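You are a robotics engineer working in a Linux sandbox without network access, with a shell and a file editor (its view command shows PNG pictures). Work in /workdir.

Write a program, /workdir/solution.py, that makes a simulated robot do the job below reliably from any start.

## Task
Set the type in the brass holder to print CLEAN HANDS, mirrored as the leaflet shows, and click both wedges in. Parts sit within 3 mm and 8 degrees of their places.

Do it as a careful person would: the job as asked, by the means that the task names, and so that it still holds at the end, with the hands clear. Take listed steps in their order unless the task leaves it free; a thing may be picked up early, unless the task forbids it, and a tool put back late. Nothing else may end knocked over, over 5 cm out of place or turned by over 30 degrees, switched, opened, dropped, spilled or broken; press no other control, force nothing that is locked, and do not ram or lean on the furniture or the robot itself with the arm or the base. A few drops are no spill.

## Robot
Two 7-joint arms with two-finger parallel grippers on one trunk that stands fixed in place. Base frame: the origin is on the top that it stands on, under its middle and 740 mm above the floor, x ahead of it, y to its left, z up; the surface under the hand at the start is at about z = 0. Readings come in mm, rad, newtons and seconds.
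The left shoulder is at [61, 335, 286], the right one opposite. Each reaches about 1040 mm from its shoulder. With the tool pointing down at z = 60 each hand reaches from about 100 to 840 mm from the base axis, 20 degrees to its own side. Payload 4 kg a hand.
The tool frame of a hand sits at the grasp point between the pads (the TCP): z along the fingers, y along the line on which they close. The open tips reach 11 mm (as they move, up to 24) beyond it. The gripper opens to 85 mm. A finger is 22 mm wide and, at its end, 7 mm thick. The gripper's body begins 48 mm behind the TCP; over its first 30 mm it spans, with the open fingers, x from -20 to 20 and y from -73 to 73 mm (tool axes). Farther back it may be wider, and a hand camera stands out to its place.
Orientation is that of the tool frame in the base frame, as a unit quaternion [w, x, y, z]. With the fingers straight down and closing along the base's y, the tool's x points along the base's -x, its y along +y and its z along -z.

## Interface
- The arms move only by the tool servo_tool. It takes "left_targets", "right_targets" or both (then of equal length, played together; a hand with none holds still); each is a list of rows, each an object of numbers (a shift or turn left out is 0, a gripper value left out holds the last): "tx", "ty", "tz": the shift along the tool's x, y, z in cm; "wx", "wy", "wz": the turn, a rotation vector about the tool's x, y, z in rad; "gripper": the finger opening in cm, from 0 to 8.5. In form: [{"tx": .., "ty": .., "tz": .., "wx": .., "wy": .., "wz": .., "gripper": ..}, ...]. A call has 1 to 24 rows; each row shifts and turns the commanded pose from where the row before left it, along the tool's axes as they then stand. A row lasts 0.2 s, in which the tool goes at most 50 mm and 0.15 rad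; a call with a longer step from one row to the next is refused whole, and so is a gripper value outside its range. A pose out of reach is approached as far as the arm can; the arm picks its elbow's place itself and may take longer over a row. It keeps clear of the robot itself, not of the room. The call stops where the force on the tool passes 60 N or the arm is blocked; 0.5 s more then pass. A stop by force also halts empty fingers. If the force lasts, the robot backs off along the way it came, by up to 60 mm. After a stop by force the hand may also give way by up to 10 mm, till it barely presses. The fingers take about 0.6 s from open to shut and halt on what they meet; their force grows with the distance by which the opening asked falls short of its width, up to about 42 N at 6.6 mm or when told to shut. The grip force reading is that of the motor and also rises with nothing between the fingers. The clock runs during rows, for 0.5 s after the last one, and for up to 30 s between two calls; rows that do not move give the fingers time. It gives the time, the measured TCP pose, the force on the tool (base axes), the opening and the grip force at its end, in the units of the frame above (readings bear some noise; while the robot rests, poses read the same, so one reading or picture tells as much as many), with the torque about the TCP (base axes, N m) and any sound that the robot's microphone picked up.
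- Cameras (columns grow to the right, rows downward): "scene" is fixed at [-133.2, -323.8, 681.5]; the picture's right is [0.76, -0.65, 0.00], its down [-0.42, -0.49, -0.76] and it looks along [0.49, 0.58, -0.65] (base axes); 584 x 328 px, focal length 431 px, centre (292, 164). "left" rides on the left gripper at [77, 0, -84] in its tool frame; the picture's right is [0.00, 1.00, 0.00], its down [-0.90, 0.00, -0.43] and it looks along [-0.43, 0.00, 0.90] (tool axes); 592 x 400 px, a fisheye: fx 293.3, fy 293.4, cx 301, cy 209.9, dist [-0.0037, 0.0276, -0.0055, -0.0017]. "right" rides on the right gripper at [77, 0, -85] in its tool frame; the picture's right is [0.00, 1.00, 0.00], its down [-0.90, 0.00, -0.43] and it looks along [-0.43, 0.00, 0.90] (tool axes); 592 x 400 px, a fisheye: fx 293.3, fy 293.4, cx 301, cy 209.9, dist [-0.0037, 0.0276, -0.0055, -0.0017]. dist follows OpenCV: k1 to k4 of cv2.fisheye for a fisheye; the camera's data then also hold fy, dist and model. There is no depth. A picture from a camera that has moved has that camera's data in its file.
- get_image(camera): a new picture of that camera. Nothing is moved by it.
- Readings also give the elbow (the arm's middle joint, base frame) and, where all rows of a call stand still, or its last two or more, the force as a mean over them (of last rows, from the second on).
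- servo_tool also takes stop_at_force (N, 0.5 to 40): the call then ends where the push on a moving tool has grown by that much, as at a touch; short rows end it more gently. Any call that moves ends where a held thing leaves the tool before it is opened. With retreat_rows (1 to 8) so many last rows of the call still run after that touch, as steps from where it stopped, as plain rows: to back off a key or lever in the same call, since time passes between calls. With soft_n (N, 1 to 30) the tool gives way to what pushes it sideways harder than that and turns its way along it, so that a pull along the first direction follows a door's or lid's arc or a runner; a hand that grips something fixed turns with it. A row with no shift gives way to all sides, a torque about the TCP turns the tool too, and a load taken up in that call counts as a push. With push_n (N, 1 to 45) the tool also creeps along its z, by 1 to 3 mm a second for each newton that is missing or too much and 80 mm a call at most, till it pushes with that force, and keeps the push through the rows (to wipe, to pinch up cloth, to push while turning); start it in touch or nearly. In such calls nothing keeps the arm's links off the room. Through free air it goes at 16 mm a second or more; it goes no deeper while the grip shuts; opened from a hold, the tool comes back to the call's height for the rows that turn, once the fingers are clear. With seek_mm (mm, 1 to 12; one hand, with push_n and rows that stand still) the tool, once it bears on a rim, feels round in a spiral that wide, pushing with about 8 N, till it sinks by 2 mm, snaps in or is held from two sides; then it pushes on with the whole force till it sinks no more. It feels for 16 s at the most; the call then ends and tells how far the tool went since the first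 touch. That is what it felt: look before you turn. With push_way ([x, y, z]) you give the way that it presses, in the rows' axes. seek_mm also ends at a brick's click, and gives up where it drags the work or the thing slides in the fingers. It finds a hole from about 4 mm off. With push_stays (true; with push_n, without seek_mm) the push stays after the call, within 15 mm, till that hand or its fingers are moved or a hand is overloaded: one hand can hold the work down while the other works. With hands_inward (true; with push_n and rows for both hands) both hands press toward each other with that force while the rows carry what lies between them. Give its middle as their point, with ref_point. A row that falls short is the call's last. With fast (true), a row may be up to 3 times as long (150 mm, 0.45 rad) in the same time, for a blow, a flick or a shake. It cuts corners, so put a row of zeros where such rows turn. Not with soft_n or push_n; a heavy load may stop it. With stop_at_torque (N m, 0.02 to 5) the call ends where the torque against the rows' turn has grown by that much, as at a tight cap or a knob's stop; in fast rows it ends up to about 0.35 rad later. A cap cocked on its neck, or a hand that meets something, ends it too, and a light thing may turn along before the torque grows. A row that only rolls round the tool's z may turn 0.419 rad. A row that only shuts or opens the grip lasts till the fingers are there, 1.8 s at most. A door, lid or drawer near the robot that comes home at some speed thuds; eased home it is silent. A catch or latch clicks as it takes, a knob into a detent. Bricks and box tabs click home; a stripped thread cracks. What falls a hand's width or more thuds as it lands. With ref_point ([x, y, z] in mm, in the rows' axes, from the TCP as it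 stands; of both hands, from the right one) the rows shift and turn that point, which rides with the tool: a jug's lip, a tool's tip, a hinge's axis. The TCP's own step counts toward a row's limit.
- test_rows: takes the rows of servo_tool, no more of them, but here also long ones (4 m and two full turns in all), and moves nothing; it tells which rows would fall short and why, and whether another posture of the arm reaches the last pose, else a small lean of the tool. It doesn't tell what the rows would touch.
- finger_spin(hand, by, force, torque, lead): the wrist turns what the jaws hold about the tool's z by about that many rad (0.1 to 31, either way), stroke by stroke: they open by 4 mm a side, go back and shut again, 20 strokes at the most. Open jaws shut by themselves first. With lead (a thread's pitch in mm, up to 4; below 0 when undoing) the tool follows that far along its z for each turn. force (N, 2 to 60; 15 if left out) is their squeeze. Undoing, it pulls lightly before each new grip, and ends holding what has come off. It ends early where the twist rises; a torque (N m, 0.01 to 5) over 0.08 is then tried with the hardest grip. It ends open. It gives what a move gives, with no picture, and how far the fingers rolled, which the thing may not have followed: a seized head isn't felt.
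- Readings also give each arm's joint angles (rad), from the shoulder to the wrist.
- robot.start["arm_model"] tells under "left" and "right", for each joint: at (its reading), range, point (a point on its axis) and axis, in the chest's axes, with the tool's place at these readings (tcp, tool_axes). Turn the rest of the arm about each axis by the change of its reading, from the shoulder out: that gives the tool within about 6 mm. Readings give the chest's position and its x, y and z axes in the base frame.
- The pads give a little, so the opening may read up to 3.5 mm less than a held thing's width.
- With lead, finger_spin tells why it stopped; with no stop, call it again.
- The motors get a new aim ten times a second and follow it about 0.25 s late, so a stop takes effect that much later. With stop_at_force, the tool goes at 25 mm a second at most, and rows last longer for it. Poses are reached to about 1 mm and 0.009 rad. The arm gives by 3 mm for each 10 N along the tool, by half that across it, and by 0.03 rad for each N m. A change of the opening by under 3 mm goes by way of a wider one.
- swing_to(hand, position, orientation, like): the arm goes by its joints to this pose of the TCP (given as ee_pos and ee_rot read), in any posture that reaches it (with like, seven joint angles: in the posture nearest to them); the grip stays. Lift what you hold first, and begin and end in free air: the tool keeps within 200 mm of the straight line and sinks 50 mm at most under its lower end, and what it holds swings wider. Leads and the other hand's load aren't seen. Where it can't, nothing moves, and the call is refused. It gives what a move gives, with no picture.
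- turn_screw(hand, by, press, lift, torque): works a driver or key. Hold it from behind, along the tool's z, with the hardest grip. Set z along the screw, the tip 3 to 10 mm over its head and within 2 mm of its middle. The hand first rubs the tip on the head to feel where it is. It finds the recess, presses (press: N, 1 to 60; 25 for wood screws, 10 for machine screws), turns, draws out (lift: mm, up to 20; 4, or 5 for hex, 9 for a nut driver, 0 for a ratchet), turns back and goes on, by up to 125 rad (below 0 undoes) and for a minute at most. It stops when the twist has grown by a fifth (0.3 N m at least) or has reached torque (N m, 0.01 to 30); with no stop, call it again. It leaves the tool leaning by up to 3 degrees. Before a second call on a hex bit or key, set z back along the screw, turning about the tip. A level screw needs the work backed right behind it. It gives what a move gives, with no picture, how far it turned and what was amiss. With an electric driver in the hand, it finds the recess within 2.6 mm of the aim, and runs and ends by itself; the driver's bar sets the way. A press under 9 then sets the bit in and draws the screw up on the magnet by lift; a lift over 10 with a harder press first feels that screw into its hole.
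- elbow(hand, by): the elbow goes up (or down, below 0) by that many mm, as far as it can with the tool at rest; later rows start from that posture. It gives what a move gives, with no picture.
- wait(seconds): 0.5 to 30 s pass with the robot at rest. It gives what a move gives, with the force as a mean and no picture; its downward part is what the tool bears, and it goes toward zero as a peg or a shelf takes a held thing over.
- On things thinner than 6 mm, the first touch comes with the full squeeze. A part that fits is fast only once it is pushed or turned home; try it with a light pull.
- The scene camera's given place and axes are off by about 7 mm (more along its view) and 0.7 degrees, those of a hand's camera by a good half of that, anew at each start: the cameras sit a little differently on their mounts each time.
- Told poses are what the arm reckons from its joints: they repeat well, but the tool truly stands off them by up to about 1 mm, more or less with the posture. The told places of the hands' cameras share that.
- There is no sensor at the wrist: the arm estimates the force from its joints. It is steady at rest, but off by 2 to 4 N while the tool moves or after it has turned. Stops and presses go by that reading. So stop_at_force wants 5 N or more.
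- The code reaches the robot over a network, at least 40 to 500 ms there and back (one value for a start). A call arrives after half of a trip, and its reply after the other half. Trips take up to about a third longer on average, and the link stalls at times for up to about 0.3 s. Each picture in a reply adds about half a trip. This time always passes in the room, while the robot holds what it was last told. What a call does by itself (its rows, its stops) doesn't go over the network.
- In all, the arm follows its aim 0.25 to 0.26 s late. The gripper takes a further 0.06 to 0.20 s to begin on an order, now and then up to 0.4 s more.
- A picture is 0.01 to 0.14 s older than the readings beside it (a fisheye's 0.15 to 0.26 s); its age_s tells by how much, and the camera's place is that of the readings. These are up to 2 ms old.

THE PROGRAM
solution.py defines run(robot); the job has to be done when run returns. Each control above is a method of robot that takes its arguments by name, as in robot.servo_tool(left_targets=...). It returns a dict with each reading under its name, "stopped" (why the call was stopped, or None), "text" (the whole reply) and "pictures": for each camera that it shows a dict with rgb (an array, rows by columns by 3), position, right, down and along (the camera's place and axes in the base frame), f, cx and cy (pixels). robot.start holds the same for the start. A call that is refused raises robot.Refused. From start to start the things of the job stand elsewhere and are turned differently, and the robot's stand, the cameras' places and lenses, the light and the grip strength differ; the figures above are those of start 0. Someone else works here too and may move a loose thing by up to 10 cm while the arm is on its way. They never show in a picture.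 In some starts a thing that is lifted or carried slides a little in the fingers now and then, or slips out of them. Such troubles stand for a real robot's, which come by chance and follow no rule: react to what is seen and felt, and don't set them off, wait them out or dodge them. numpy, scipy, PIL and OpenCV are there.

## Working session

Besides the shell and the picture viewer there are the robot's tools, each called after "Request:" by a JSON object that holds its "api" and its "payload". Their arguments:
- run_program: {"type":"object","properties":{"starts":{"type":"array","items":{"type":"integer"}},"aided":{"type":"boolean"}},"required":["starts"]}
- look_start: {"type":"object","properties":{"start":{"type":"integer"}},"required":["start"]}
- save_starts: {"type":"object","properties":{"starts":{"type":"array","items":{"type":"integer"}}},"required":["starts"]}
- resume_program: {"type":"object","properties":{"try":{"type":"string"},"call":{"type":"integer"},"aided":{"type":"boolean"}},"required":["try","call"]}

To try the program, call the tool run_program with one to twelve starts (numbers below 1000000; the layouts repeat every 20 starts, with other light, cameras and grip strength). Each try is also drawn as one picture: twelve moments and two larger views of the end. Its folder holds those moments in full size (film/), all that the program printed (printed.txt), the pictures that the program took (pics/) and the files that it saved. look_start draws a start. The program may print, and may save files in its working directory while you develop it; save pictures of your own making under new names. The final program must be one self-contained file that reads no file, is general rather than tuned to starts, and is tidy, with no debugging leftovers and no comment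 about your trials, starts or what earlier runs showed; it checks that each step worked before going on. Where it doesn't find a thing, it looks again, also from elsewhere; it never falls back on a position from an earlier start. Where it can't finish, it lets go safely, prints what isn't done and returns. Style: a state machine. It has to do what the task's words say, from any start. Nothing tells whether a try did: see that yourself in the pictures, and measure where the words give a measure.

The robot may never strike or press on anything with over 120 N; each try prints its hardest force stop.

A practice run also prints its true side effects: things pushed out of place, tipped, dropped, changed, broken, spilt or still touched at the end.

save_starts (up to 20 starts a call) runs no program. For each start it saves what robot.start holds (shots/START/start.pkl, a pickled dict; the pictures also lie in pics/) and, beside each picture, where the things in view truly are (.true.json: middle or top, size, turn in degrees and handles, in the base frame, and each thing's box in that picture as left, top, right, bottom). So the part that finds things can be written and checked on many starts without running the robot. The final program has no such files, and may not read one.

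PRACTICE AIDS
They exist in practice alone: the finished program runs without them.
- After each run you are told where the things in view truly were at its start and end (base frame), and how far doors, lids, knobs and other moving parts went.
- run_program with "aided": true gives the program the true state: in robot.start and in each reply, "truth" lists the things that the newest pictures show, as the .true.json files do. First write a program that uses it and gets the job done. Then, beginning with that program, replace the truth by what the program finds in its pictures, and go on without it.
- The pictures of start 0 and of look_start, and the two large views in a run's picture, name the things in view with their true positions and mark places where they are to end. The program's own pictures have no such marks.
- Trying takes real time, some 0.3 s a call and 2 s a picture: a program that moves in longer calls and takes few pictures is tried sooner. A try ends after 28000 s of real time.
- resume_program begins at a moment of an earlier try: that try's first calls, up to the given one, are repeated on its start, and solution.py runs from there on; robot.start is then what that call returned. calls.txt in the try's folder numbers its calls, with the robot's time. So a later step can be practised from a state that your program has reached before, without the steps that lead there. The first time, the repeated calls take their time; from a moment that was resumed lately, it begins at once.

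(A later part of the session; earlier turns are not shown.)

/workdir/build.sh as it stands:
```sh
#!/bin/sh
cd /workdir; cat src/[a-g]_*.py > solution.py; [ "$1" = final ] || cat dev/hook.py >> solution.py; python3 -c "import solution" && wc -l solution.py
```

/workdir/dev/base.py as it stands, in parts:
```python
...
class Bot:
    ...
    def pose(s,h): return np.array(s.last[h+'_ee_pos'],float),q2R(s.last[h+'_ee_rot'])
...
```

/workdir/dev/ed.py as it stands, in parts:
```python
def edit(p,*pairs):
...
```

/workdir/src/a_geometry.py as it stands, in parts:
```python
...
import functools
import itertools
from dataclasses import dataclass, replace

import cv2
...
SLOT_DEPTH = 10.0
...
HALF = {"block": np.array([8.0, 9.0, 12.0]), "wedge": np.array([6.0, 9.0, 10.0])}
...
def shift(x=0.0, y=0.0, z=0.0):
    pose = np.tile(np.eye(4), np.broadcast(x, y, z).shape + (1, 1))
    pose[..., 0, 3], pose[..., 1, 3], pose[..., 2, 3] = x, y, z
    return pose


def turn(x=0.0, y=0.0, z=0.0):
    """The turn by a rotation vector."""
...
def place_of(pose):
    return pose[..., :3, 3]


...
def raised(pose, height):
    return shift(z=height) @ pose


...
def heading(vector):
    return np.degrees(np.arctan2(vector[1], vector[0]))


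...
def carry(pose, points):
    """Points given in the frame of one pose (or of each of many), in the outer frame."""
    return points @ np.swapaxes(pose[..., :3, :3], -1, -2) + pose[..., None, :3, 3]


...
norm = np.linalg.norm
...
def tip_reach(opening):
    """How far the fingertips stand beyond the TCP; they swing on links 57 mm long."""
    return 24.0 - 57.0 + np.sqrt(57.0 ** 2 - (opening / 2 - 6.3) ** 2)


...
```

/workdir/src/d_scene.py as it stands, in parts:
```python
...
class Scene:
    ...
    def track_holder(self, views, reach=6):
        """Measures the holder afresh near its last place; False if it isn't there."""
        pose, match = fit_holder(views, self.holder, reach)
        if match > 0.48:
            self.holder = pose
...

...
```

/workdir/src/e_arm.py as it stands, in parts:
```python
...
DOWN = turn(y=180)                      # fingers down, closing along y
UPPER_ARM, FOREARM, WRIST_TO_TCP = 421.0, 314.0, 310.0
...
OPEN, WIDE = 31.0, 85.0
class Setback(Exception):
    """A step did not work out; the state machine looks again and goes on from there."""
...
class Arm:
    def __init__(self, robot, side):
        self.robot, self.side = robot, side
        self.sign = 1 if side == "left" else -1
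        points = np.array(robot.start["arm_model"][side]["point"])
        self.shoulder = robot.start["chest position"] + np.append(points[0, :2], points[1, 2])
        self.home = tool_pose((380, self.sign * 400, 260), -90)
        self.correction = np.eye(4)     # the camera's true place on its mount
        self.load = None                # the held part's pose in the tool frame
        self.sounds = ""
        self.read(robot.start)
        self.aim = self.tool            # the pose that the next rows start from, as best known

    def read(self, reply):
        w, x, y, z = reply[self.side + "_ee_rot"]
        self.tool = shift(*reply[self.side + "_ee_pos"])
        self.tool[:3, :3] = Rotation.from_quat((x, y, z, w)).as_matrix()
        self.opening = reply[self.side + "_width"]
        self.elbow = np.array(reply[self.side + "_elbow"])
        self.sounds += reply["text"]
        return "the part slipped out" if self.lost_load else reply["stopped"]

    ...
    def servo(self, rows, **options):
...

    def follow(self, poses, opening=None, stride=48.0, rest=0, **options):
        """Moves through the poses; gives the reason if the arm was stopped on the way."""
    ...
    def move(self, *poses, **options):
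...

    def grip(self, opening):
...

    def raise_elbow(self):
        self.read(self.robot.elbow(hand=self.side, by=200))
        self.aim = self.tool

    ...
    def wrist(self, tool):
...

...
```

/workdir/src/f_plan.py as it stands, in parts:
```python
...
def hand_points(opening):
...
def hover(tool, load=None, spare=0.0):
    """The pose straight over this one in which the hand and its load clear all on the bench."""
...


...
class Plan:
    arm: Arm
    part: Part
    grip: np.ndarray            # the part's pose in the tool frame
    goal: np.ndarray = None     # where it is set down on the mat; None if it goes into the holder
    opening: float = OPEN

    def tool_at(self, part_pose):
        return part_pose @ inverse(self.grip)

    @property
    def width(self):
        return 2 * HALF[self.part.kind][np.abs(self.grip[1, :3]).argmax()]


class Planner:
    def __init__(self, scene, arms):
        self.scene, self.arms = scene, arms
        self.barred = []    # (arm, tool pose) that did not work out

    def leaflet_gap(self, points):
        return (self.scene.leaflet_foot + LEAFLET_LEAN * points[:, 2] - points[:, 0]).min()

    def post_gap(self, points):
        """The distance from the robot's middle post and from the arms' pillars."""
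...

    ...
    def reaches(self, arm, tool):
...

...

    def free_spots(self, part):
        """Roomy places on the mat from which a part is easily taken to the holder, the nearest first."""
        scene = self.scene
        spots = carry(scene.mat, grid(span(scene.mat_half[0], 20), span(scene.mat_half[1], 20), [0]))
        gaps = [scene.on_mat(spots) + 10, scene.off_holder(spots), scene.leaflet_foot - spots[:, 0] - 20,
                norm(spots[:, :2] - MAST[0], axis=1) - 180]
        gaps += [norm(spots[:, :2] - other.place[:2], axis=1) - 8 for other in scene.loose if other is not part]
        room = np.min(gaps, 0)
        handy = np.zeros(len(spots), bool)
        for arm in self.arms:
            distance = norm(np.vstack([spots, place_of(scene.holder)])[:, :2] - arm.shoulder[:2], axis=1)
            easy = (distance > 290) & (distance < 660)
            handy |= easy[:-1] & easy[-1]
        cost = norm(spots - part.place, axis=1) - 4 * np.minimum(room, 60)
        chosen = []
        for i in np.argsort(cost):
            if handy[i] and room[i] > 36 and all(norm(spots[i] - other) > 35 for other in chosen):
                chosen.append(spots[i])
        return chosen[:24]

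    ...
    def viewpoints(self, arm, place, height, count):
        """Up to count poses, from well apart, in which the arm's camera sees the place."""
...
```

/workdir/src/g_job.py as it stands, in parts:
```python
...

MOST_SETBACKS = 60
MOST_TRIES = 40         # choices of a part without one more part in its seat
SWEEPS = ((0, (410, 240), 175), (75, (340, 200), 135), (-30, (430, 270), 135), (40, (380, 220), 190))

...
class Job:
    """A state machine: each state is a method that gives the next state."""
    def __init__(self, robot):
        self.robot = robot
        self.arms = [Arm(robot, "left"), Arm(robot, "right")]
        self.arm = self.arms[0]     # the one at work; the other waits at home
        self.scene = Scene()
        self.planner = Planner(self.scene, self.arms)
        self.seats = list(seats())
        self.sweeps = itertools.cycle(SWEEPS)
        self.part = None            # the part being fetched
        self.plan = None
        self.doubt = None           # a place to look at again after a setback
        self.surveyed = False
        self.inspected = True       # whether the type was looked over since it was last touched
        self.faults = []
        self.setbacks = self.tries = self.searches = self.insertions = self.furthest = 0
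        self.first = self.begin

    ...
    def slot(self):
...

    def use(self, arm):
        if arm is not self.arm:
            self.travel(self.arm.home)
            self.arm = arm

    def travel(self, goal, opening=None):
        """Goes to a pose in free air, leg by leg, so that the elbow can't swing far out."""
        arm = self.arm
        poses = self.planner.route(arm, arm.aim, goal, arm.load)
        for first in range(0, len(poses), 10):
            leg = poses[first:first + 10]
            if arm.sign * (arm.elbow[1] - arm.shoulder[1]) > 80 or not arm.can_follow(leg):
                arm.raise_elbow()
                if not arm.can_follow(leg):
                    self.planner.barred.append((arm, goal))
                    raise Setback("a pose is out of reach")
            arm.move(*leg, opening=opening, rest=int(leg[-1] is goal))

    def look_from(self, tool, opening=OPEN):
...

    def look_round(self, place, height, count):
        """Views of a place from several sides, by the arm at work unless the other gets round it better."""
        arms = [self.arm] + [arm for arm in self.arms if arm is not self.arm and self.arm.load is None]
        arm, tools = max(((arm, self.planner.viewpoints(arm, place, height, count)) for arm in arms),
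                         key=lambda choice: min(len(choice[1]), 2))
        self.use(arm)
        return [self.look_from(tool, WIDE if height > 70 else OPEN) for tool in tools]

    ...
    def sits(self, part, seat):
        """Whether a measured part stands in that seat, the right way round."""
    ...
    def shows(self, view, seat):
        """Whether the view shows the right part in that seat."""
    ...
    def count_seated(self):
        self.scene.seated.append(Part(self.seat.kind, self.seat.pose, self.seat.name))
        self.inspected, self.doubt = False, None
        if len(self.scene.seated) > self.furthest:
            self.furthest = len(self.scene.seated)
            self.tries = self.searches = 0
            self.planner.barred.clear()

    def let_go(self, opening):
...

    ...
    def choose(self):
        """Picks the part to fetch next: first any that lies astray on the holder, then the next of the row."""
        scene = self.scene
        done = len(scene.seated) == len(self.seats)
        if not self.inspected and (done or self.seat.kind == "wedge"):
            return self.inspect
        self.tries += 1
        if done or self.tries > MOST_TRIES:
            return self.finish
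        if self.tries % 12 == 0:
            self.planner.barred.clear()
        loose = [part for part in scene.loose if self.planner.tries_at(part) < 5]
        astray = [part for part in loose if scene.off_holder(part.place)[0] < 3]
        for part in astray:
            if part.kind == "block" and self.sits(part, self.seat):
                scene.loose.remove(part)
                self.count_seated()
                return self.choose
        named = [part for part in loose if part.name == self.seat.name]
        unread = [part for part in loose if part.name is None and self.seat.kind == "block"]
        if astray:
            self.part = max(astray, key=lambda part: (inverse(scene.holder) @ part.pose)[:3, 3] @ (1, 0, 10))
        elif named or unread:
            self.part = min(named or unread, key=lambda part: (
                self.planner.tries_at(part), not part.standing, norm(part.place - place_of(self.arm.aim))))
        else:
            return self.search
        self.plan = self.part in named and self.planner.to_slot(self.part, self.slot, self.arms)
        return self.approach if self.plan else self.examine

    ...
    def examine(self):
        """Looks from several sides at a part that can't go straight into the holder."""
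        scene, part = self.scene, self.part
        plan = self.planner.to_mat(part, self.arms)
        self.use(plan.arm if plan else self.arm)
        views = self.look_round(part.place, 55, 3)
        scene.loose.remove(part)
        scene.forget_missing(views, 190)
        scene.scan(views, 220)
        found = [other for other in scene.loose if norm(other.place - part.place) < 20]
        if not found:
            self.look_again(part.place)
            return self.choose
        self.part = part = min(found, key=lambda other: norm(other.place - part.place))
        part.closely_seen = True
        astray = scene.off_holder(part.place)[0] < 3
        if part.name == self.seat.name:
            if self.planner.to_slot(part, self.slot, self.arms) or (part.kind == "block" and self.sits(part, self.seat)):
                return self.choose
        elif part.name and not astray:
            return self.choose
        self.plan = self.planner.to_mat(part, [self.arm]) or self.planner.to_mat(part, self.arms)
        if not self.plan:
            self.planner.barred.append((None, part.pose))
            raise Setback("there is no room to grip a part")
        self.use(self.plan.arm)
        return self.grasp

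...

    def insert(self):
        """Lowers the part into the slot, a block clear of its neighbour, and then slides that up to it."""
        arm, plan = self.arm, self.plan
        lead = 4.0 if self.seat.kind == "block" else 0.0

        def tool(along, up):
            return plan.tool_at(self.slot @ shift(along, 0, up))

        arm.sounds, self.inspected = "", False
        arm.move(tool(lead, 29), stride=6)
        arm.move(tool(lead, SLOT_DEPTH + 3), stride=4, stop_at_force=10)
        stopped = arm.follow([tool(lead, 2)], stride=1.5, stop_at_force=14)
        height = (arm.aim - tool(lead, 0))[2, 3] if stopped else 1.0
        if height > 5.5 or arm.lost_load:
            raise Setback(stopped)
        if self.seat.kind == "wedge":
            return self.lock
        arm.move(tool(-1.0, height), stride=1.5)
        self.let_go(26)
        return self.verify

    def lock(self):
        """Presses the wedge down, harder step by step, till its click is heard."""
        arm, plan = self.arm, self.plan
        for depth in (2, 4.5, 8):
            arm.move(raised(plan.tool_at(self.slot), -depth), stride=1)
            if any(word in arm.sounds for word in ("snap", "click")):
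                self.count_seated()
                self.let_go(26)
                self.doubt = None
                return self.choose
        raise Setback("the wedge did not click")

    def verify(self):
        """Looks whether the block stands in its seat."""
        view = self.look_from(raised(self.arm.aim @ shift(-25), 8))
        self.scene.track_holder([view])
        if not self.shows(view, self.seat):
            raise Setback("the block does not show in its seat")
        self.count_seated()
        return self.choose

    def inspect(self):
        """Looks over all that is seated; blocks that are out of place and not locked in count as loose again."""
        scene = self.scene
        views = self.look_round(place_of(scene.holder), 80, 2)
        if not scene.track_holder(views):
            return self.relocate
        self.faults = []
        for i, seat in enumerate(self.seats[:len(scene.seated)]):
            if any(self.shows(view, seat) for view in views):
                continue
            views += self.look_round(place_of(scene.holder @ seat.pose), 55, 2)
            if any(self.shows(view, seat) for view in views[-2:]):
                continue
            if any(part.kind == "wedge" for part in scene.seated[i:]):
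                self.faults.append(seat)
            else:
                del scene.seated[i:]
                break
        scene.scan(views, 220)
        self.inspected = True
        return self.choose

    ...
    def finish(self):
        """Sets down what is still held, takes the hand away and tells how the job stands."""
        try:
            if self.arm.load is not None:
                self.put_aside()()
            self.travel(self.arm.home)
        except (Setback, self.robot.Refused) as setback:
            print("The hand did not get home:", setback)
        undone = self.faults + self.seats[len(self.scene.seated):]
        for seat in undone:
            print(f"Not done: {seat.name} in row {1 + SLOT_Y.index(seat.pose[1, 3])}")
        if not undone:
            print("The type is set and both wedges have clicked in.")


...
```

Request:
{"api": "resume_program", "payload": {"try": "011_start13", "call": 241, "aided": true}}

```text
start 13: the program ran to its end; ended at 357 s after 17 calls; force stops 0; side effects: type wedge1 is still touched; picture: runs/013_start13/film.png
truly, at the start (base frame, mm): heart type block middle [414.0, 124.0, 18.0], turned 160.0 degrees; letter n type block middle [258.0, -141.0, 18.0], turned -62.0 degrees; letter a type block middle [203.0, 242.0, 18.0], turned -25.0 degrees; letter e type block middle [217.0, 187.0, 18.0], turned 31.0 degrees; letter l type block middle [401.0, 202.0, 18.0], turned 64.0 degrees; letter c type block middle [456.0, 114.0, 18.0], turned 13.0 degrees; letter s type block middle [427.0, -104.0, 18.0], turned -118.0 degrees; letter d type block middle [236.0, 391.0, 18.0], turned -35.0 degrees; letter n type block middle [487.0, 153.0, 18.0], turned -145.0 degrees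; letter a type block middle [216.0, 122.0, 18.0], turned 51.0 degrees; letter h type block middle [220.0, -25.0, 18.0], turned -109.0 degrees; heart type block middle [277.0, 429.0, 18.0], turned -109.0 degrees; locking wedge middle [444.0, 197.0, 16.0], turned 16.0 degrees; locking wedge middle [457.0, 7.0, 16.0], turned 95.0 degrees; letter y type block middle [398.0, 4.0, 18.0], turned -87.0 degrees; brass type holder middle [304.0, 134.0, 14.0], turned -90.0 degrees
truly, at the end (base frame, mm): heart type block middle [323.0, 181.0, 24.0], turned -90.0 degrees; letter n type block middle [258.0, -141.0, 18.0], turned -62.0 degrees; letter a type block middle [203.0, 242.0, 18.0], turned -25.0 degrees; letter e type block middle [323.0, 133.0, 24.0], turned -90.0 degrees; letter l type block middle [324.0, 117.0, 24.0], turned -90.0 degrees; letter c type block middle [324.0, 101.0, 24.0], turned -90.0 degrees; letter s type block middle [427.0, -104.0, 18.0], turned -118.0 degrees; letter d type block middle [236.0, 391.0, 18.0], turned -35.0 degrees; letter n type block middle [324.0, 165.0, 24.0], turned -90.0 degrees; letter a type block middle [323.0, 149.0, 24.0], turned -90.0 degrees; letter h type block middle [220.0, -25.0, 18.0], turned -109.0 degrees; locking wedge middle [323.0, 86.0, 22.0], turned -90.0 degrees; locking wedge middle [457.0, 7.0, 16.0], turned 95.0 degrees; brass type holder middle [303.0, 134.0, 14.0], turned -90.0 degrees; green work mat middle [359.0, 134.0, 3.0], turned -90.0 degrees; letter y type block middle [398.0, 4.0, 18.0], turned -87.0 degrees
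    !! left 332.5 heard: snap
    mv l 332.5 [323.   83.6  47.3] e [ 0.7 -0.4  1.7] [ 0.1 -0.2  0.2] F [2. 0. 4.] w 17.9
    !! left 334.3 heard: pop
after release [('locking wedge', [324.0, 86.0, 22.0], -90.0, 0, {'foot_top_z': [12.0, 32.0]}), ('locking wedge', [457.0, 7.0, 16.0], 95.0, 0, {'foot_top_z': [6.0, 26.0]}), ('brass type holder', [304.0, 134.0, 14.0], -90.0, 0, {'foot_top_z': [6.0, 22.0]})]
F [ 0.  -0.3  0.5]
    mv l 339.6 [323.   83.6  49.3] e [ 0.3  0.4 -0.4] [ 0.  -0.1 -0.3] F [ 2. -2.  0.] w 17.9
    mv l 341.2 [323.   83.6  50.3] e [ 0.5  0.2 -0.2] [-0.1  0.1  0.2] F [ 3. -1.  0.] w 17.9
    mv l 342.9 [323.   83.6  51.3] e [ 0.5 -0.1 -0.4] [-0.1  0.1  0.2] F [ 3. -1. -0.] w 17.9
    mv l 344.5 [323.   83.6  52.3] e [-0.   0.2 -0.2] [-0.1 -0.1 -0.3] F [ 3. -1.  0.] w 17.9
    mv l 346.1 [323.   83.6  53.3] e [-0.   0.2 -0.2] [-0.1 -0.1 -0.3] F [ 3. -1.  0.] w 17.9
    mv l 347.9 [323.   83.6  55.3] e [ 0.2  0.1 -0.2] [-0.2  0.1  0.3] F [ 4. -1. -0.] w 17.9
after pull [('locking wedge', [323.0, 86.0, 28.0], -90.0, 0, {'foot_top_z': [18.0, 38.0]}), ('locking wedge', [457.0, 7.0, 16.0], 95.0, 0, {'foot_top_z': [6.0, 26.0]}), ('brass type holder', [304.0, 134.0, 14.0], -90.0, 0, {'foot_top_z': [6.0, 22.0]})]
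    mv l 350.4 [323.   83.6  51.3] e [ 0.1 -0.   0.3] [-0.2  0.1  0.2] F [ 4. -1.  2.] w 17.9
    !! left 352.2 heard: snap
    mv l 352.2 [323.   83.6  49.3] e [ 0.3 -0.5 -0.3] [ 0.3 -0.  -0.4] F [ 4. -2.  1.] w 17.9
    mv l 353.6 [323.   83.6  48.3] e [ 0.2 -0.4  0.7] [-0.  -0.2 -0.1] F [ 4. -2.  3.] w 17.9
    mv l 355.2 [323.   83.6  47.3] e [ 0.2 -0.4  1.7] [ 0.1 -0.2 -0.1] F [ 3. -2.  5.] w 17.9
    mv l 356.9 [323.   83.6  46.3] e [ 0.3 -0.3  2.7] [-0.  -0.  -0.1] F [ 2. -1. 11.] w 17.9
```

```bash
cd /workdir && cat > dev/x1.py <<'E'
arm=job.arm; plan=job.plan
def tr(tag):
    rep=robot.get_image(camera=arm.side)
    print(tag,[(t['name'][-6:],t['centre'],t['yaw'],t['tilt']) for t in rep.get('truth',[]) if 'wedge' in t['name'] or 'holder' in t['name']])
arm.read(robot.start)
base=plan.tool_at(job.slot)
arm.move(raised(base,-2),stride=1)
print('wait'); arm.read(robot.wait(seconds=3)); print('F',arm.force,arm._t)
for g in (1.2,1.5,1.7,1.9,2.6):
    arm.servo([{'gripper':g}]); print('open',g,arm._t,arm.opening,arm.force,place_of(arm.tool)-place_of(base))
arm.grip(0); print('shut',arm._t,arm.opening,arm.force,place_of(arm.tool)-place_of(base))
for h in (-2,0,1,2,3,4,5,6,7):
    arm.follow([raised(base,h)],stride=1,rest=2); 
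tr('after pull')
E

```

```text
(no output)
```

Request:
{"api": "resume_program", "payload": {"try": "011_start13", "call": 241, "aided": true}}

```text
start 13: the program ran to its end; ended at 361 s after 18 calls; force stops 0; side effects: type wedge1 is still touched; picture: runs/014_start13/film.png
truly, at the start (base frame, mm): heart type block middle [414.0, 124.0, 18.0], turned 160.0 degrees; letter n type block middle [258.0, -141.0, 18.0], turned -62.0 degrees; letter a type block middle [203.0, 242.0, 18.0], turned -25.0 degrees; letter e type block middle [217.0, 187.0, 18.0], turned 31.0 degrees; letter l type block middle [401.0, 202.0, 18.0], turned 64.0 degrees; letter c type block middle [456.0, 114.0, 18.0], turned 13.0 degrees; letter s type block middle [427.0, -104.0, 18.0], turned -118.0 degrees; letter d type block middle [236.0, 391.0, 18.0], turned -35.0 degrees; letter n type block middle [487.0, 153.0, 18.0], turned -145.0 degrees; letter a type block middle [216.0, 122.0, 18.0], turned 51.0 degrees; letter h type block middle [220.0, -25.0, 18.0], turned -109.0 degrees; heart type block middle [277.0, 429.0, 18.0], turned -109.0 degrees; locking wedge middle [444.0, 197.0, 16.0], turned 16.0 degrees; locking wedge middle [457.0, 7.0, 16.0], turned 95.0 degrees; letter y type block middle [398.0, 4.0, 18.0], turned -87.0 degrees; brass type holder middle [304.0, 134.0, 14.0], turned -90.0 degrees
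truly, at the end (base frame, mm): heart type block middle [323.0, 181.0, 24.0], turned -90.0 degrees; letter n type block middle [258.0, -141.0, 18.0], turned -62.0 degrees; letter a type block middle [203.0, 242.0, 18.0], turned -25.0 degrees; letter e type block middle [323.0, 133.0, 24.0], turned -90.0 degrees; letter l type block middle [323.0, 117.0, 24.0], turned -90.0 degrees; letter c type block middle [323.0, 101.0, 24.0], turned -90.0 degrees; letter s type block middle [427.0, -104.0, 18.0], turned -118.0 degrees; letter d type block middle [236.0, 391.0, 18.0], turned -35.0 degrees; letter n type block middle [323.0, 165.0, 24.0], turned -90.0 degrees; letter a type block middle [323.0, 149.0, 24.0], turned -90.0 degrees; letter h type block middle [220.0, -25.0, 18.0], turned -109.0 degrees; heart type block middle [277.0, 429.0, 18.0], turned -109.0 degrees; locking wedge middle [323.0, 86.0, 29.0], turned -90.0 degrees; locking wedge middle [457.0, 7.0, 16.0], turned 95.0 degrees; brass type holder middle [303.0, 135.0, 14.0], turned -90.0 degrees; green work mat middle [359.0, 134.0, 3.0], turned -90.0 degrees
    !! left 332.5 heard: snap
    mv l 332.5 [323.   83.6  47.3] e [ 0.7 -0.4  1.7] [ 0.1 -0.2  0.2] F [2. 0. 4.] w 17.9
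wait
F [ 1.8 -0.1  4.3] 336.3
    !! left 338.2 heard: pop
open 1.2 338.2 17.9 [-0.3  0.6  1. ] [ 0.47060105 -0.24946014 -0.38479407]
open 1.5 339.7 17.9 [-0.2  0.7  1. ] [ 0.57060105 -0.24946014 -0.38479407]
open 1.7 341.3 17.9 [-0.4  0.5  1. ] [ 0.47060105 -0.24946014 -0.38479407]
open 1.9 342.9 18.9 [-0.4  0.6  1.1] [ 0.57060105 -0.24946014 -0.48479407]
open 2.6 344.5 25.9 [-0.4  0.9  1.1] [ 0.57060105 -0.24946014 -0.48479407]
shut 345.7 17.9 [-0.3  0.8  1.1] [ 0.57060105 -0.24946014 -0.48479407]
    !! left 347.1 heard: snap
    mv l 347.1 [323.   83.6  47.3] e [ 0.6 -0.3  1.5] [-0.  -0.2 -0.1] F [ 1. -0.  6.] w 17.9
    mv l 348.8 [323.   83.6  49.3] e [ 0.7 -0.2 -0.5] [-0.2 -0.   0. ] F [ 1. -1.  3.] w 17.9
    mv l 350.4 [323.   83.6  50.3] e [ 0.1 -0.4 -1.4] [-0.2 -0.  -0.1] F [ 2. -2.  1.] w 17.9
    !! left 352.0 heard: pop
    mv l 352.0 [323.   83.6  51.3] e [-0.4  0.6 -1.4] [-0.2  0.1 -0.1] F [ 2. -1.  1.] w 17.9
    mv l 353.6 [323.   83.6  52.3] e [-0.3  0.7 -0.7] [-0.2  0.3 -0.1] F [ 1. -1.  0.] w 17.9
    mv l 355.3 [323.   83.6  53.3] e [-0.4  0.3 -0.1] [ 0.4 -0.1 -0.1] F [ 0. -0.  0.] w 17.9
    mv l 356.9 [323.   83.6  54.3] e [0.1 0.1 0. ] [0.  0.1 0.3] F [-0. -0.  1.] w 17.9
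    mv l 358.3 [323.   83.6  55.3] e [-0.1  0.3 -0.1] [0.  0.1 0.3] F [-0. -0.  1.] w 17.9
    mv l 359.9 [323.   83.6  56.3] e [-0.1 -0.  -0.2] [ 0.   0.1 -0.1] F [-0. -1.  0.] w 17.9
after pull [(' wedge', [323.0, 86.0, 29.0], -90.0, 0), (' wedge', [457.0, 7.0, 16.0], 95.0, 0), ('holder', [303.0, 135.0, 14.0], -90.0, 0)]
```

```bash
cd /workdir && cat > dev/t17.py <<'E'
import re,glob,numpy as np
for r in ['010_start0','010_start1','011_start10','011_start13','011_start14','011_start4']:
    out=[]
    for l in open(f'/workdir/runs/{r}/printed.txt'):
        m=re.match(r'\s+mv (\w) ([\d.]+) \[([^\]]+)\].* el \[([^\]]+)\]',l)
        if m:
            s=1 if m[1]=='l' else -1; p=np.array(m[3].split(),float); e=np.array(m[4].split(),float); sh=np.array([61,335*s,286])
            w=p-sh; n=np.array([-w[1],w[0],0]); n/=np.linalg.norm(n)
            out.append((m[1],round(s*(e-sh)@n),round(s*(e-sh)[1])))
        elif 'ELBOW' in l: out.append(('E',0,0))
    print(r,' '.join(f'{a}{b}/{c}' if a!='E' else 'E' for a,b,c in out if a=='E' or b>70 or c>70),'| n',len(out), 'min',min(b for a,b,c in out))
E
python3 dev/t17.py; grep -A1 ELBOW runs/011_start13/printed.txt | cut -c1-200 | head -30
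cat > dev/x1.py <<'E'
arm=job.arm; plan=job.plan
def tr(tag):
    rep=robot.get_image(camera=arm.side); print(list(rep))
    print(tag,[(t['name'][-6:],t['centre'],t['yaw'],t['tilt']) for t in rep.get('truth',[]) if 'wedge' in t['name'] or 'holder' in t['name']])
arm.read(robot.start); print(list(robot.start))
job.let_go(26)
tr('released')
tool=job.slot@shift(8,0,10+tip_reach(0))@DOWN
if (tool[:3,0]@arm.tool[:3,0])<0: tool=tool@turn(z=180)
arm.move(hover(tool),opening=0,rest=4)
for h in (6,2,1,0,-1,-2,-3,-4,-6,10):
    arm.follow([raised(tool,h)],stride=2 if h>1 else 1,rest=2); 
tr('pressed')
E

```

```text
010_start0 l81/-76 l93/-67 l164/39 l182/59 l197/-45 l191/70 E r185/-191 r170/-151 r130/-139 r73/-199 r91/-197 r143/-191 r156/-189 r105/-196 r88/-202 r114/-71 r90/-184 r141/-191 r151/-190 r106/-196 r88/-202 | n 109 min -217
010_start1 l82/-142 l97/-133 l158/-45 l180/-26 l102/55 l84/18 l149/19 l209/-14 l156/89 E l118/-31 l135/-15 l152/-9 l101/-51 l84/-64 l94/-91 l102/-143 l123/-133 l188/-119 l202/-117 l173/-127 l103/-101 l91/-155 l152/-122 l163/-116 l114/-147 l97/-112 l100/-121 l77/-129 l102/-130 | n 117 min -185
011_start10 l81/-181 l95/-177 l158/-101 l178/-86 l178/-199 l181/-76 l216/-61 l195/-79 l114/-17 l134/-40 l183/-99 l129/-10 l184/-115 l162/-138 l108/-157 l112/-136 l128/-119 l192/-70 l211/-55 l225/-110 l186/-124 l115/30 r88/-206 r199/-200 r255/-195 r233/-181 r192/-195 r174/-205 r118/-221 r98/-225 r75/-231 r124/-149 r141/-130 r145/150 E l125/-87 l88/-301 l147/-283 l207/-267 l221/-264 l142/-284 l123/-246 l138/-241 l188/-235 l201/-234 l97/-284 l241/-175 l326/-125 l289/-152 l245/-194 l207/-234 l166/-241 l153/-243 l94/-256 l78/-261 l113/-250 l124/-202 l167/-130 l101/-233 l166/-143 l158/-46 l93/-123 l78/54 l148/-123 l154/-74 l93/-137 l76/-151 | n 131 min -171
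011_start13 l72/-82 l146/26 l169/49 l122/-14 l74/-34 l81/-24 l146/-11 l100/-33 l126/-29 l151/-21 l78/-32 l73/-6 l120/-20 l155/-32 l81/32 l72/-4 l149/-195 l174/18 l92/69 l56/120 E l89/159 E E l64/123 E l52/107 E l34/93 E E | n 109 min -189
011_start14 l80/-152 l98/-145 l158/-64 l178/-47 l189/20 l118/-44 l97/-133 l124/-134 l182/-55 l201/-35 l190/-58 l240/-90 l271/-139 l268/-99 l252/-85 l120/-143 l107/-135 l133/-192 l151/-196 l157/-199 l170/-80 l110/-212 l249/-159 l259/-181 l258/-210 l215/-205 l158/-208 l111/-211 l164/-176 l251/-120 l273/-104 l202/-157 l141/-142 l76/-145 l99/-139 l119/-125 l74/-127 l92/-115 l92/-99 l87/-299 l143/-283 l157/-277 l212/-263 l225/-260 l146/-280 l83/-246 l154/-231 l208/-227 l215/-230 l127/-268 l184/-244 l254/-235 l250/-212 l222/-217 l164/-233 l149/-236 l94/-250 l74/-256 l127/-27 l105/31 l159/-87 l107/-216 l134/-162 l160/-98 l99/-46 l116/-65 l163/-106 l105/-163 l89/-185 l75/-121 | n 125 min -104
011_start4 l77/-120 l94/-113 l158/-22 l178/-3 l216/-242 l180/-174 l114/-126 l92/-20 l78/-103 l138/-98 l157/-102 l184/-21 l106/-118 l79/-158 l146/-80 l185/-35 l171/-143 l187/-46 l109/61 l114/-37 r183/-239 r241/-255 r227/-242 r186/-257 r171/-264 r128/-272 r111/-276 r90/-281 r150/-182 r169/-148 r220/-129 r220/202 E | n 111 min -191
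    ELBOW left [226. 455. 652.] [232. 431. 657.] [ 0.2  0.2 -0.3]
    mv l 555.1 [281.1 426.4  75.6] e [ 0.2  0.4 -0.1] [ 0.1 -0.   0.2] F [1. 1. 0.] w 31.2 j [-46  33 -37 129  32  45 -31] [  38. -176.] el [211 494 643]
--
    ELBOW left [211. 494. 643.] [224. 440. 657.] [ 0.2 -0.2  0.1]
    mv l 558.5 [279.6 428.1  75.7] e [-0.3  0.5 -0.2] [ 0.1 -0.1 -0.4] F [2. 2. 3.] w 31.2
--
    ELBOW left [220. 452. 655.] [229. 419. 661.] [-0.2 -0.8  0.3]
    mv l 563.8 [276.3 435.3  75.2] e [-0.2  0.1  0.3] [0.  0.3 0.1] F [1. 2. 2.] w 31.2 j [-46  24 -29 137  28  28  58] [  25. -264.] el [173 458 670]
--
    ELBOW left [173. 458. 670.] [184. 427. 676.] [-0.1 -0.2 -0.2]
    mv l 567.6 [275.  438.1  75. ] e [ 0.4  0.4 -0.1] [ 0.1 -0.2  0.2] F [1. 1. 1.] w 31.2 j [-45  21 -23 142  25  20  91] [  18. -297.] el [163 442 678]
--
    ELBOW left [163. 442. 678.] [163. 442. 678.] [-0.2 -0.1  0.1]
    mv l 573.0 [275.4 435.8  73.8] e [-0.   0.1 -0.1] [-0.3 -0.1  0.3] F [2. 1. 2.] w 31.2 j [-37  22  -9 139   0  23  49] [  23. -237.] el [179 428 678]
--
    ELBOW left [179. 428. 678.] [178. 427. 678.] [0.1 0.  0.2]
    mv l 577.3 [275.5 433.1  73.1] e [ 0.2 -0.1 -0. ] [ 0.2  0.2 -0.2] F [1. 1. 1.] w 31.2 j [-25  23  10 137 -18  29   1] [  28. -172.] el [207 404 673]
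--
    ELBOW left [245. 415. 654.] [246. 415. 654.] [-0.1  0.  -0.5]
    mv l 598.1 [316.3 469.2  76.9] e [ 0.1 -0.9  1.1] [-0.2 -0.4  0. ] F [ 0.  0. -1.] w 31.2
```

Request:
{"api": "resume_program", "payload": {"try": "011_start13", "call": 241, "aided": true}}

```text
start 13: the program ran to its end; ended at 356 s after 15 calls; force stops 0; side effects: type wedge1 is still touched; picture: runs/015_start13/film.png
truly, at the start (base frame, mm): heart type block middle [414.0, 124.0, 18.0], turned 160.0 degrees; letter n type block middle [258.0, -141.0, 18.0], turned -62.0 degrees; letter a type block middle [203.0, 242.0, 18.0], turned -25.0 degrees; letter e type block middle [217.0, 187.0, 18.0], turned 31.0 degrees; letter l type block middle [401.0, 202.0, 18.0], turned 64.0 degrees; letter c type block middle [456.0, 114.0, 18.0], turned 13.0 degrees; letter s type block middle [427.0, -104.0, 18.0], turned -118.0 degrees; letter d type block middle [236.0, 391.0, 18.0], turned -35.0 degrees; letter n type block middle [487.0, 153.0, 18.0], turned -145.0 degrees; letter a type block middle [216.0, 122.0, 18.0], turned 51.0 degrees; letter h type block middle [220.0, -25.0, 18.0], turned -109.0 degrees; heart type block middle [277.0, 429.0, 18.0], turned -109.0 degrees; locking wedge middle [444.0, 197.0, 16.0], turned 16.0 degrees; locking wedge middle [457.0, 7.0, 16.0], turned 95.0 degrees; letter y type block middle [398.0, 4.0, 18.0], turned -87.0 degrees; brass type holder middle [304.0, 134.0, 14.0], turned -90.0 degrees
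truly, at the end (base frame, mm): heart type block middle [324.0, 180.0, 24.0], turned -90.0 degrees; letter n type block middle [258.0, -141.0, 18.0], turned -62.0 degrees; letter a type block middle [203.0, 242.0, 18.0], turned -25.0 degrees; letter e type block middle [324.0, 132.0, 24.0], turned -90.0 degrees; letter l type block middle [324.0, 116.0, 24.0], turned -90.0 degrees; letter c type block middle [324.0, 100.0, 24.0], turned -89.0 degrees; letter s type block middle [427.0, -104.0, 18.0], turned -118.0 degrees; letter d type block middle [236.0, 391.0, 18.0], turned -35.0 degrees; letter n type block middle [324.0, 164.0, 24.0], turned -90.0 degrees; letter a type block middle [324.0, 148.0, 24.0], turned -90.0 degrees; letter h type block middle [220.0, -25.0, 18.0], turned -109.0 degrees; locking wedge middle [457.0, 7.0, 16.0], turned 95.0 degrees; brass type holder middle [304.0, 134.0, 14.0], turned -90.0 degrees; green work mat middle [359.0, 134.0, 3.0], turned -90.0 degrees; letter y type block middle [398.0, 4.0, 18.0], turned -87.0 degrees; letter t type block middle [341.0, 264.0, 18.0], turned -90.0 degrees
['stopped', 'text', 'time', 'left_ee_pos', 'left_ee_rot', 'left_wrist_force', 'left_moment', 'left_width', 'left_grasp_force', 'left_joint angles', 'left_elbow', 'right_ee_pos', 'right_ee_rot', 'right_wrist_force', 'right_moment', 'right_width', 'right_grasp_force', 'right_joint angles', 'right_elbow', "left joints allow a turn about the tool's z of", 'chest position', 'chest axes', 'truth', 'pictures', 'arm_model']
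    mv l 333.5 [323.3  83.4  71.1] e [0.7 0.2 0.2] [ 0.1 -0.1  0.1] F [-0. -0. -0.] w 25.9
['stopped', 'text', 'taken', 'truth', 'pictures']
released [(' wedge', [324.0, 86.0, 23.0], -90.0, 0), (' wedge', [457.0, 7.0, 16.0], 95.0, 0), ('holder', [304.0, 134.0, 14.0], -90.0, 0)]
    mv l 335.8 [322.6  80.3  70.9] e [-0.5  0.1  0.5] [-0.2  0.  -0.3] F [ 0. -0. -0.] w 0.0
    mv l 338.0 [322.6  80.3  61.3] e [-0.1 -0.3 -0.3] [-0.2  0.  -0.3] F [0. 0. 0.] w 0.0
    mv l 339.6 [322.6  80.3  57.3] e [ 0.1  0.5 -0.1] [-0.2  0.   0.2] F [ 0. -0.  0.] w 0.0
    mv l 341.0 [322.6  80.3  56.3] e [0.1 0.4 0.5] [-0.2  0.   0.2] F [ 0. -0.  2.] w 0.0
    !! left 342.6 heard: snap
    mv l 342.6 [322.6  80.3  55.3] e [-0.   0.2  0.4] [ 0.2 -0.  -0.1] F [-0. -0.  2.] w 0.0
    mv l 344.3 [322.6  80.3  54.3] e [0.2 0.1 1.3] [ 0.5 -0.  -0.1] F [-1.  2.  7.] w 0.0
    mv l 345.9 [322.6  80.3  53.3] e [0.2 0.1 2.3] [ 0.2 -0.1 -0.1] F [-1.  2.  9.] w 0.0
    mv l 347.7 [322.6  80.3  52.3] e [ 0.3 -0.2  3.2] [ 0.2 -0.1  0.1] F [-2.  3. 14.] w 0.0
    mv l 349.9 [322.6  80.3  51.3] e [ 0.5 -0.3  4.2] [ 0.  -0.   0.1] F [-2.  3. 24.] w 0.0
    mv l 352.6 [322.6  80.3  49.3] e [ 0.6 -0.7  6. ] [ 0.2 -0.3  0.1] F [-2.  5. 39.] w 0.0
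    mv l 354.9 [322.6  80.3  65.3] e [ 0.7 -0.6 -9.7] [-0.6 -0.1  0.1] F [ 1.  0. 15.] w 0.0
['stopped', 'text', 'taken', 'truth', 'pictures']
pressed [(' wedge', [457.0, 7.0, 16.0], 95.0, 0), ('holder', [304.0, 134.0, 14.0], -90.0, 0)]
```

```bash
cd /workdir && cat > /tmp/e.py <<'E'
import sys; sys.path.insert(0,'dev')
from ed import edit
edit('src/a_geometry.py',("import itertools\n","import itertools\nimport re\n"))
edit('src/e_arm.py',
 ('        self.sounds = ""\n','        self.clicks = 0                 # catches heard to take, less those heard to let go\n'),
 ('        self.sounds += reply["text"]\n','''        heard = " ".join(re.findall("heard:(.*)", reply["text"]))
        self.clicks += heard.count("snap") + heard.count("click") - heard.count("pop")
'''),
 ('    def raise_elbow(self):','''    def elbow_strays(self, goal):
        """Whether the elbow, if it keeps its outward lean, would stand far out to the side at that pose."""
        now, then = (np.radians(heading(self.wrist(tool))) for tool in (self.tool, goal))
        lean = self.sign * (self.elbow - self.shoulder)[:2] @ (-np.sin(now), np.cos(now))
        return lean > 60 and lean * np.cos(then) + self.sign * UPPER_ARM / 2 * np.sin(then) > 130

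    def raise_elbow(self):'''))
edit('src/f_plan.py',
 ('    def free_spots(self, part):','''    def to_press(self, wedge, arms):
        """The arm, and its pose in the holder's frame, that puts the shut fingertips on a seated wedge."""
        for arm, yaw in itertools.product(arms, sorted((0, 180), key=lambda yaw: -(
                self.scene.holder @ turn(z=yaw) @ DOWN)[:3, 0] @ arms[0].aim[:3, 0])):
            tips = wedge.pose @ shift(8, 0, HALF["wedge"][2] + tip_reach(0)) @ turn(z=yaw) @ DOWN
            tool = self.scene.holder @ tips
            if self.reaches(arm, tool) and self.post_gap(carry(tool, hand_points(OPEN))) > 0:
                return arm, tips
        raise Setback("a wedge is out of reach")

    def free_spots(self, part):'''))
edit('src/g_job.py',
 ('self.setbacks = self.tries = self.searches = self.insertions = self.furthest = 0','self.setbacks = self.tries = self.searches = self.insertions = self.presses = self.furthest = 0'),
 ('    def use(self, arm):','''    @property
    def wedges(self):
        return [part for part in self.scene.seated if part.kind == "wedge"]

    @property
    def locked(self):
        return sum(arm.clicks for arm in self.arms) >= len(self.wedges)

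    @property
    def free_arms(self):
        """The arms that may be used now, the one at work first."""
        return [self.arm] + [arm for arm in self.arms if arm is not self.arm and self.arm.load is None]

    def use(self, arm):'''),
 ('arm.sign * (arm.elbow[1] - arm.shoulder[1]) > 80 or','arm.elbow_strays(leg[-1]) or'),
 ('''        arms = [self.arm] + [arm for arm in self.arms if arm is not self.arm and self.arm.load is None]
        arm, tools = max(((arm, self.planner.viewpoints(arm, place, height, count)) for arm in arms),''',
  '''        arm, tools = max(((arm, self.planner.viewpoints(arm, place, height, count)) for arm in self.free_arms),'''),
 ('self.tries = self.searches = 0\n','self.tries = self.searches = self.presses = 0\n'),
 ('''        done = len(scene.seated) == len(self.seats)
''','''        if not self.locked and self.presses < MOST_PRESSES:
            return self.lock
        done = len(scene.seated) == len(self.seats)
'''),
 ('if part.kind == "block" and self.sits(part, self.seat):\n                scene','if self.sits(part, self.seat):\n                scene'),
 ('or (part.kind == "block" and self.sits(part, self.seat)):','or self.sits(part, self.seat):'),
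 ('MOST_SETBACKS = 60\n','MOST_SETBACKS = 60\nMOST_PRESSES = 3\n'),
 (('    def insert(self):','    def inspect(self):'),'''    def insert(self):
        """Lowers the part into the slot; a block goes in clear of its neighbour and then slides up to it."""
        arm, plan = self.arm, self.plan
        lead = 4.0 if self.seat.kind == "block" else 0.0

        def tool(along, up):
            return plan.tool_at(self.slot @ shift(along, 0, up))

        self.inspected = False
        arm.move(tool(lead, 29), stride=6)
        arm.move(tool(lead, SLOT_DEPTH + 3), stride=4, stop_at_force=10)
        stopped = arm.follow([tool(lead, 2)], stride=1.5, stop_at_force=14)
        height = (arm.aim - tool(lead, 0))[2, 3] if stopped else 1.0
        if height > 5.5 or arm.lost_load:
            raise Setback(stopped)
        if lead:
            arm.move(tool(-1.0, height), stride=1.5)
        self.let_go(26)
        return self.verify

    def verify(self):
        """Looks whether the part stands in its seat."""
        seat = self.seat
        view = self.look_from(raised(self.arm.aim @ shift(-25), 8))
        self.scene.track_holder([view])
        if not self.shows(view, seat):
            raise Setback("the part does not show in its seat")
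        self.count_seated()
        return self.lock if seat.kind == "wedge" else self.choose

    def lock(self):
        """Presses the wedges home till they click: with shut fingertips, as opening a grip can pull one loose."""
        scene = self.scene
        self.presses += 1
        for wedge in self.wedges[::-1]:
            arm, tips = self.planner.to_press(wedge, self.free_arms)
            self.use(arm)
            if not scene.track_holder([self.look_from(hover(scene.holder @ tips), 0)]):
                return self.relocate
            tool = scene.holder @ tips
            arm.move(raised(tool, 6), stride=4, stop_at_force=10)
            for depth in (2.5, 4.5, 7):
                arm.move(*[raised(tool, -depth)] * 3, raised(tool, 6), stride=1.5)
                if self.locked:
                    break
            arm.move(hover(tool))
            if self.locked:
                return self.choose
        raise Setback("a wedge did not click")

'''),
 ('''        if not undone:
            print''','''        if not self.locked:
            print("Not done: a wedge has not clicked in")
        elif not undone:
            print'''))
E
python3 /tmp/e.py; cat dev/ed.py; grep -n "def inspect" src/g_job.py; ./build.sh
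cat > dev/x2.py <<'E'
for a in job.arms: a.clicks=0
job.presses=0
_c=Job.choose
def stop(self):
    if len(self.scene.seated)>=8: return self.finish
    return _c(self)
Job.choose=stop
E
echo "011_start13 238 x2.py" > dev/resume.txt
```

```text
def edit(p,*pairs):
    p='/workdir/'+p; s=open(p).read()
    for a,b in pairs:
        if isinstance(a,tuple):
            i=s.index(a[0]); j=s.index(a[1],i) if a[1] else len(s); s=s[:i]+b+s[j:]
        else:
            assert s.count(a)==1,(p,a,s.count(a)); s=s.replace(a,b)
    open(p,'w').write(s)
431:    def inspect(self):
1684 solution.py
```

Request:
{"api": "resume_program", "payload": {"try": "011_start13", "call": 238, "aided": true}}

```text
start 13: the program ran to its end; ended at 385 s after 43 calls; force stops 0; side effects: none; picture: runs/016_start13/film.png
truly, at the start (base frame, mm): heart type block middle [414.0, 124.0, 18.0], turned 160.0 degrees; letter n type block middle [258.0, -141.0, 18.0], turned -62.0 degrees; letter a type block middle [203.0, 242.0, 18.0], turned -25.0 degrees; letter e type block middle [217.0, 187.0, 18.0], turned 31.0 degrees; letter l type block middle [401.0, 202.0, 18.0], turned 64.0 degrees; letter c type block middle [456.0, 114.0, 18.0], turned 13.0 degrees; letter s type block middle [427.0, -104.0, 18.0], turned -118.0 degrees; letter d type block middle [236.0, 391.0, 18.0], turned -35.0 degrees; letter n type block middle [487.0, 153.0, 18.0], turned -145.0 degrees; letter a type block middle [216.0, 122.0, 18.0], turned 51.0 degrees; letter h type block middle [220.0, -25.0, 18.0], turned -109.0 degrees; heart type block middle [277.0, 429.0, 18.0], turned -109.0 degrees; locking wedge middle [444.0, 197.0, 16.0], turned 16.0 degrees; locking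 wedge middle [457.0, 7.0, 16.0], turned 95.0 degrees; letter y type block middle [398.0, 4.0, 18.0], turned -87.0 degrees; brass type holder middle [304.0, 134.0, 14.0], turned -90.0 degrees
truly, at the end (base frame, mm): heart type block middle [324.0, 181.0, 24.0], turned -90.0 degrees; letter n type block middle [258.0, -141.0, 18.0], turned -62.0 degrees; letter a type block middle [203.0, 242.0, 18.0], turned -25.0 degrees; letter e type block middle [324.0, 133.0, 24.0], turned -90.0 degrees; letter l type block middle [324.0, 117.0, 24.0], turned -89.0 degrees; letter c type block middle [324.0, 101.0, 24.0], turned -89.0 degrees; letter s type block middle [284.0, 181.0, 24.0], turned -90.0 degrees; letter d type block middle [236.0, 391.0, 18.0], turned -35.0 degrees; letter n type block middle [324.0, 165.0, 24.0], turned -90.0 degrees; letter a type block middle [324.0, 149.0, 24.0], turned -90.0 degrees; letter h type block middle [220.0, -25.0, 18.0], turned -109.0 degrees; heart type block middle [277.0, 429.0, 18.0], turned -109.0 degrees; locking wedge middle [324.0, 86.0, 22.0], turned -90.0 degrees; locking wedge middle [457.0, 7.0, 16.0], turned 95.0 degrees; letter t type block middle [341.0, 264.0, 18.0], turned -90.0 degrees; green work mat middle [359.0, 134.0, 3.0], turned -90.0 degrees
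l [107 356 703]
    mv l 352.1 [380. 400. 260.] e [-0.5 -0.6 -0.4] [-0.1 -0.2 -0.1] F [-1. -1.  0.] w 0.0 j [-27   6 -16 109   2  64 -79] [  64. -103.] el [ 98 355 704]
    mv r 355.2 [ 426.1 -108.8   76.9] e [2.3 0.9 1.1] [ 0.2 -0.1 -0.3] F [0. 0. 1.] w 31.2 j [ 57  38  39 109 -34  45  62] [  38. -150.] el [ 208 -111  613]
    pic 2 right approach
    part S [ 427.1 -105.7   18.    -0.    -0.  -119. ] 0.95
      truth S [427.0, -104.0, 18.0] -118.0 0 est-true [ 0.1 -1.7  0. ]
STATE grasp call 261 t 355 7 ('S', [427.0, -106.0, 18.0])
    mv r 357.0 [ 425.  -109.6   58.9] e [ 0.5 -0.5  0.3] [ 0.2 -0.1 -0.1] F [ 3. -1. -2.] w 31.2
    mv r 358.8 [ 425.  -109.6   42.9] e [-0.4 -0.2  0.3] [-0.3 -0.2 -0.1] F [-2.  2.  3.] w 31.2
    mv r 362.9 [ 424.8 -109.7   84.3] e [-0.1  0.6  0.1] [-0.1  0.1 -0.1] F [ 1.  1. -4.] w 17.9
STATE bring call 265 t 363 7 ('S', [427.0, -106.0, 18.0])
    mv r 366.0 [283.1 178.7  84.3] e [-1.1  0.3  0.7] [ 0. -0. -0.] F [-0. -0. -4.] w 17.9 j [ 85  49  34  81 -29  59  45] [  54. -157.] el [ 96 -13 561]
    pic 3 right bring
    held d [-0.5   0.14  0.2 ] [ 0.  -0.7  0. ] match 1.21 holder [304.6 132.7  22.4   0.    0.  -89.9]
      truth S [282.0, 185.0, 60.0] -90.0 0 est-true [ 0.2 -1.8 -0.5]
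STATE insert call 268 t 366 7 ('S', [427.0, -106.0, 18.0])
    mv r 367.8 [284.4 171.2  78.9] e [-0.2 -0.5  0.8] [-0.   0.   0.2] F [-0.  3. -4.] w 17.9
    mv r 369.6 [284.4 171.2  62.9] e [ 0.2 -0.1 -0.8] [-0.2  0.   0.2] F [ 2. -2.  2.] w 17.9
    mv r 372.1 [284.4 171.2  51.9] e [-0.3  0.5  0. ] [0.1 0.2 0.2] F [-0.  1. -1.] w 17.9
    mv r 373.7 [284.4 176.2  50.9] e [-0.1 -1.9 -0.3] [-0.1  0.1  0.1] F [-2. -3. -0.] w 17.9
    mv r 377.1 [284.3 175.3  71.1] e [0.3 0.9 0.3] [-0.1  0.1  0. ] F [-0.  1. -3.] w 25.9
STATE verify call 274 t 377 7 ('S', [427.0, -106.0, 18.0])
    mv r 378.6 [284.5 150.7  79. ] e [0.4 0.2 0.1] [-0.  0.  0.] F [-2.  1. -1.] w 31.2
    pic 4 right verify
    shows True S True S 0.92 [0.8 0.1 0.  0.  0.  0. ]
STATE finish call 277 t 379 8 ('S', [427.0, -106.0, 18.0])
    mv r 382.7 [ 352.8 -242.6  208.3] e [-1.7 -0.3 -0.7] [ 0.  -0.3  0.1] F [-1.  2. -2.] w 31.2 j [ 57   8  46 121  -7  54  90] [  53. -100.] el [  99 -283  702]
    mv r 384.9 [ 380. -400.  260.] e [-0.8 -1.2 -1. ] [ 0.4  0.1 -0.1] F [-1.  2.  1.] w 31.2 j [ 38   8  59 111  -8  65 113] [ 65. -77.] el [ 115 -297  702]
Not done: D in row 2
Not done: N in row 2
Not done: A in row 2
Not done: H in row 2
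Not done: heart in row 2
Not done: wedge in row 2
```

```bash
cd /workdir && head -30 runs/016_start13/printed.txt | cut -c1-200; rm dev/resume.txt
```

```text
STATE insert call 238 t 325 6 ('wedge', [442.0, 198.0, 16.0])
    mv l 326.3 [323.   83.6  78.3] e [ 0.6  0.6 -0.1] [-0.  -0.  -0.3] F [-2. -0. -1.] w 17.9
    mv l 327.9 [323.   83.6  62.3] e [-0.   0.2  0.1] [-0.  -0.   0.2] F [-0.  0.  0.] w 17.9
    mv l 330.3 [323.   83.6  51.3] e [ 0.3 -0.1  0.4] [-0.  -0.2  0.3] F [ 3. -0.  2.] w 17.9
    mv l 333.0 [323.2  83.6  71.1] e [0.  0.5 0. ] [-0.1  0.3  0.2] F [-1.  2.  1.] w 25.9
STATE verify call 243 t 333 6 ('wedge', [442.0, 198.0, 16.0])
    mv l 334.5 [323.1 108.8  78.8] e [ 0.1 -0.6 -0.4] [-0.2  0.2 -0.1] F [1. 1. 1.] w 30.7
    pic 0 left verify
    shows True wedge True wedge 0.91 [  -0.1    0.3    0.    -0.    -0.  -179.9]
STATE lock call 246 t 334 7 ('wedge', [442.0, 198.0, 16.0])
    mv l 336.7 [322.4  80.   70.9] e [-0.5 -0.4  0.1] [-0.  -0.2 -0.1] F [ 1.  1. -0.] w 0.0
    pic 1 left lock
    mv l 338.8 [322.8  80.3  61.7] e [-0.6  0.2 -0.3] [-0.  -0.2 -0.2] F [-1. -1.  1.] w 0.0
    !! left 342.4 heard: snap
    mv l 342.4 [322.8  80.3  61.7] e [ 0.8  0.1 -0.8] [-0.  -0.2 -0.2] F [-1. -0.  0.] w 0.0 j [ 11  41 -47 120  48  40   0] [  28. -227.] el [328 287 608]
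    mv l 343.4 [322.8  80.3  70.9] e [-0.2 -0.3  0.9] [-0.1  0.2  0.5] F [-0. -0.  1.] w 0.0
STATE choose call 252 t 343 7 ('wedge', [442.0, 198.0, 16.0])
STATE approach call 252 t 343 7 ('S', [428.0, -105.0, 18.0])
    mv l 346.6 [345.6 208.1 146.8] e [0.2 0.4 0.6] [-0.2 -0.   0.2] F [-1. -0.  1.] w 0.0 j [-12  20 -43 123  19  43 -24] [  41. -177.] el [193 364 684]
    mv l 349.7 [368.5 336.  222.3] e [ 0.6 -0.   0.9] [0.3 0.1 0.1] F [-0. -1.  0.] w 0.0 j [-23   8 -24 116   4  57 -58] [  57. -127.] el [107 356 703]
    mv l 352.1 [380. 400. 260.] e [-0.5 -0.6 -0.4] [-0.1 -0.2 -0.1] F [-1. -1.  0.] w 0.0 j [-27   6 -16 109   2  64 -79] [  64. -103.] el [ 98 355 704]
    mv r 355.2 [ 426.1 -108.8   76.9] e [2.3 0.9 1.1] [ 0.2 -0.1 -0.3] F [0. 0. 1.] w 31.2 j [ 57  38  39 109 -34  45  62] [  38. -150.] el [ 208 -111  613]
    pic 2 right approach
    part S [ 427.1 -105.7   18.    -0.    -0.  -119. ] 0.95
      truth S [427.0, -104.0, 18.0] -118.0 0 est-true [ 0.1 -1.7  0. ]
STATE grasp call 261 t 355 7 ('S', [427.0, -106.0, 18.0])
    mv r 357.0 [ 425.  -109.6   58.9] e [ 0.5 -0.5  0.3] [ 0.2 -0.1 -0.1] F [ 3. -1. -2.] w 31.2
    mv r 358.8 [ 425.  -109.6   42.9] e [-0.4 -0.2  0.3] [-0.3 -0.2 -0.1] F [-2.  2.  3.] w 31.2
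    mv r 362.9 [ 424.8 -109.7   84.3] e [-0.1  0.6  0.1] [-0.1  0.1 -0.1] F [ 1.  1. -4.] w 17.9
STATE bring call 265 t 363 7 ('S', [427.0, -106.0, 18.0])
```

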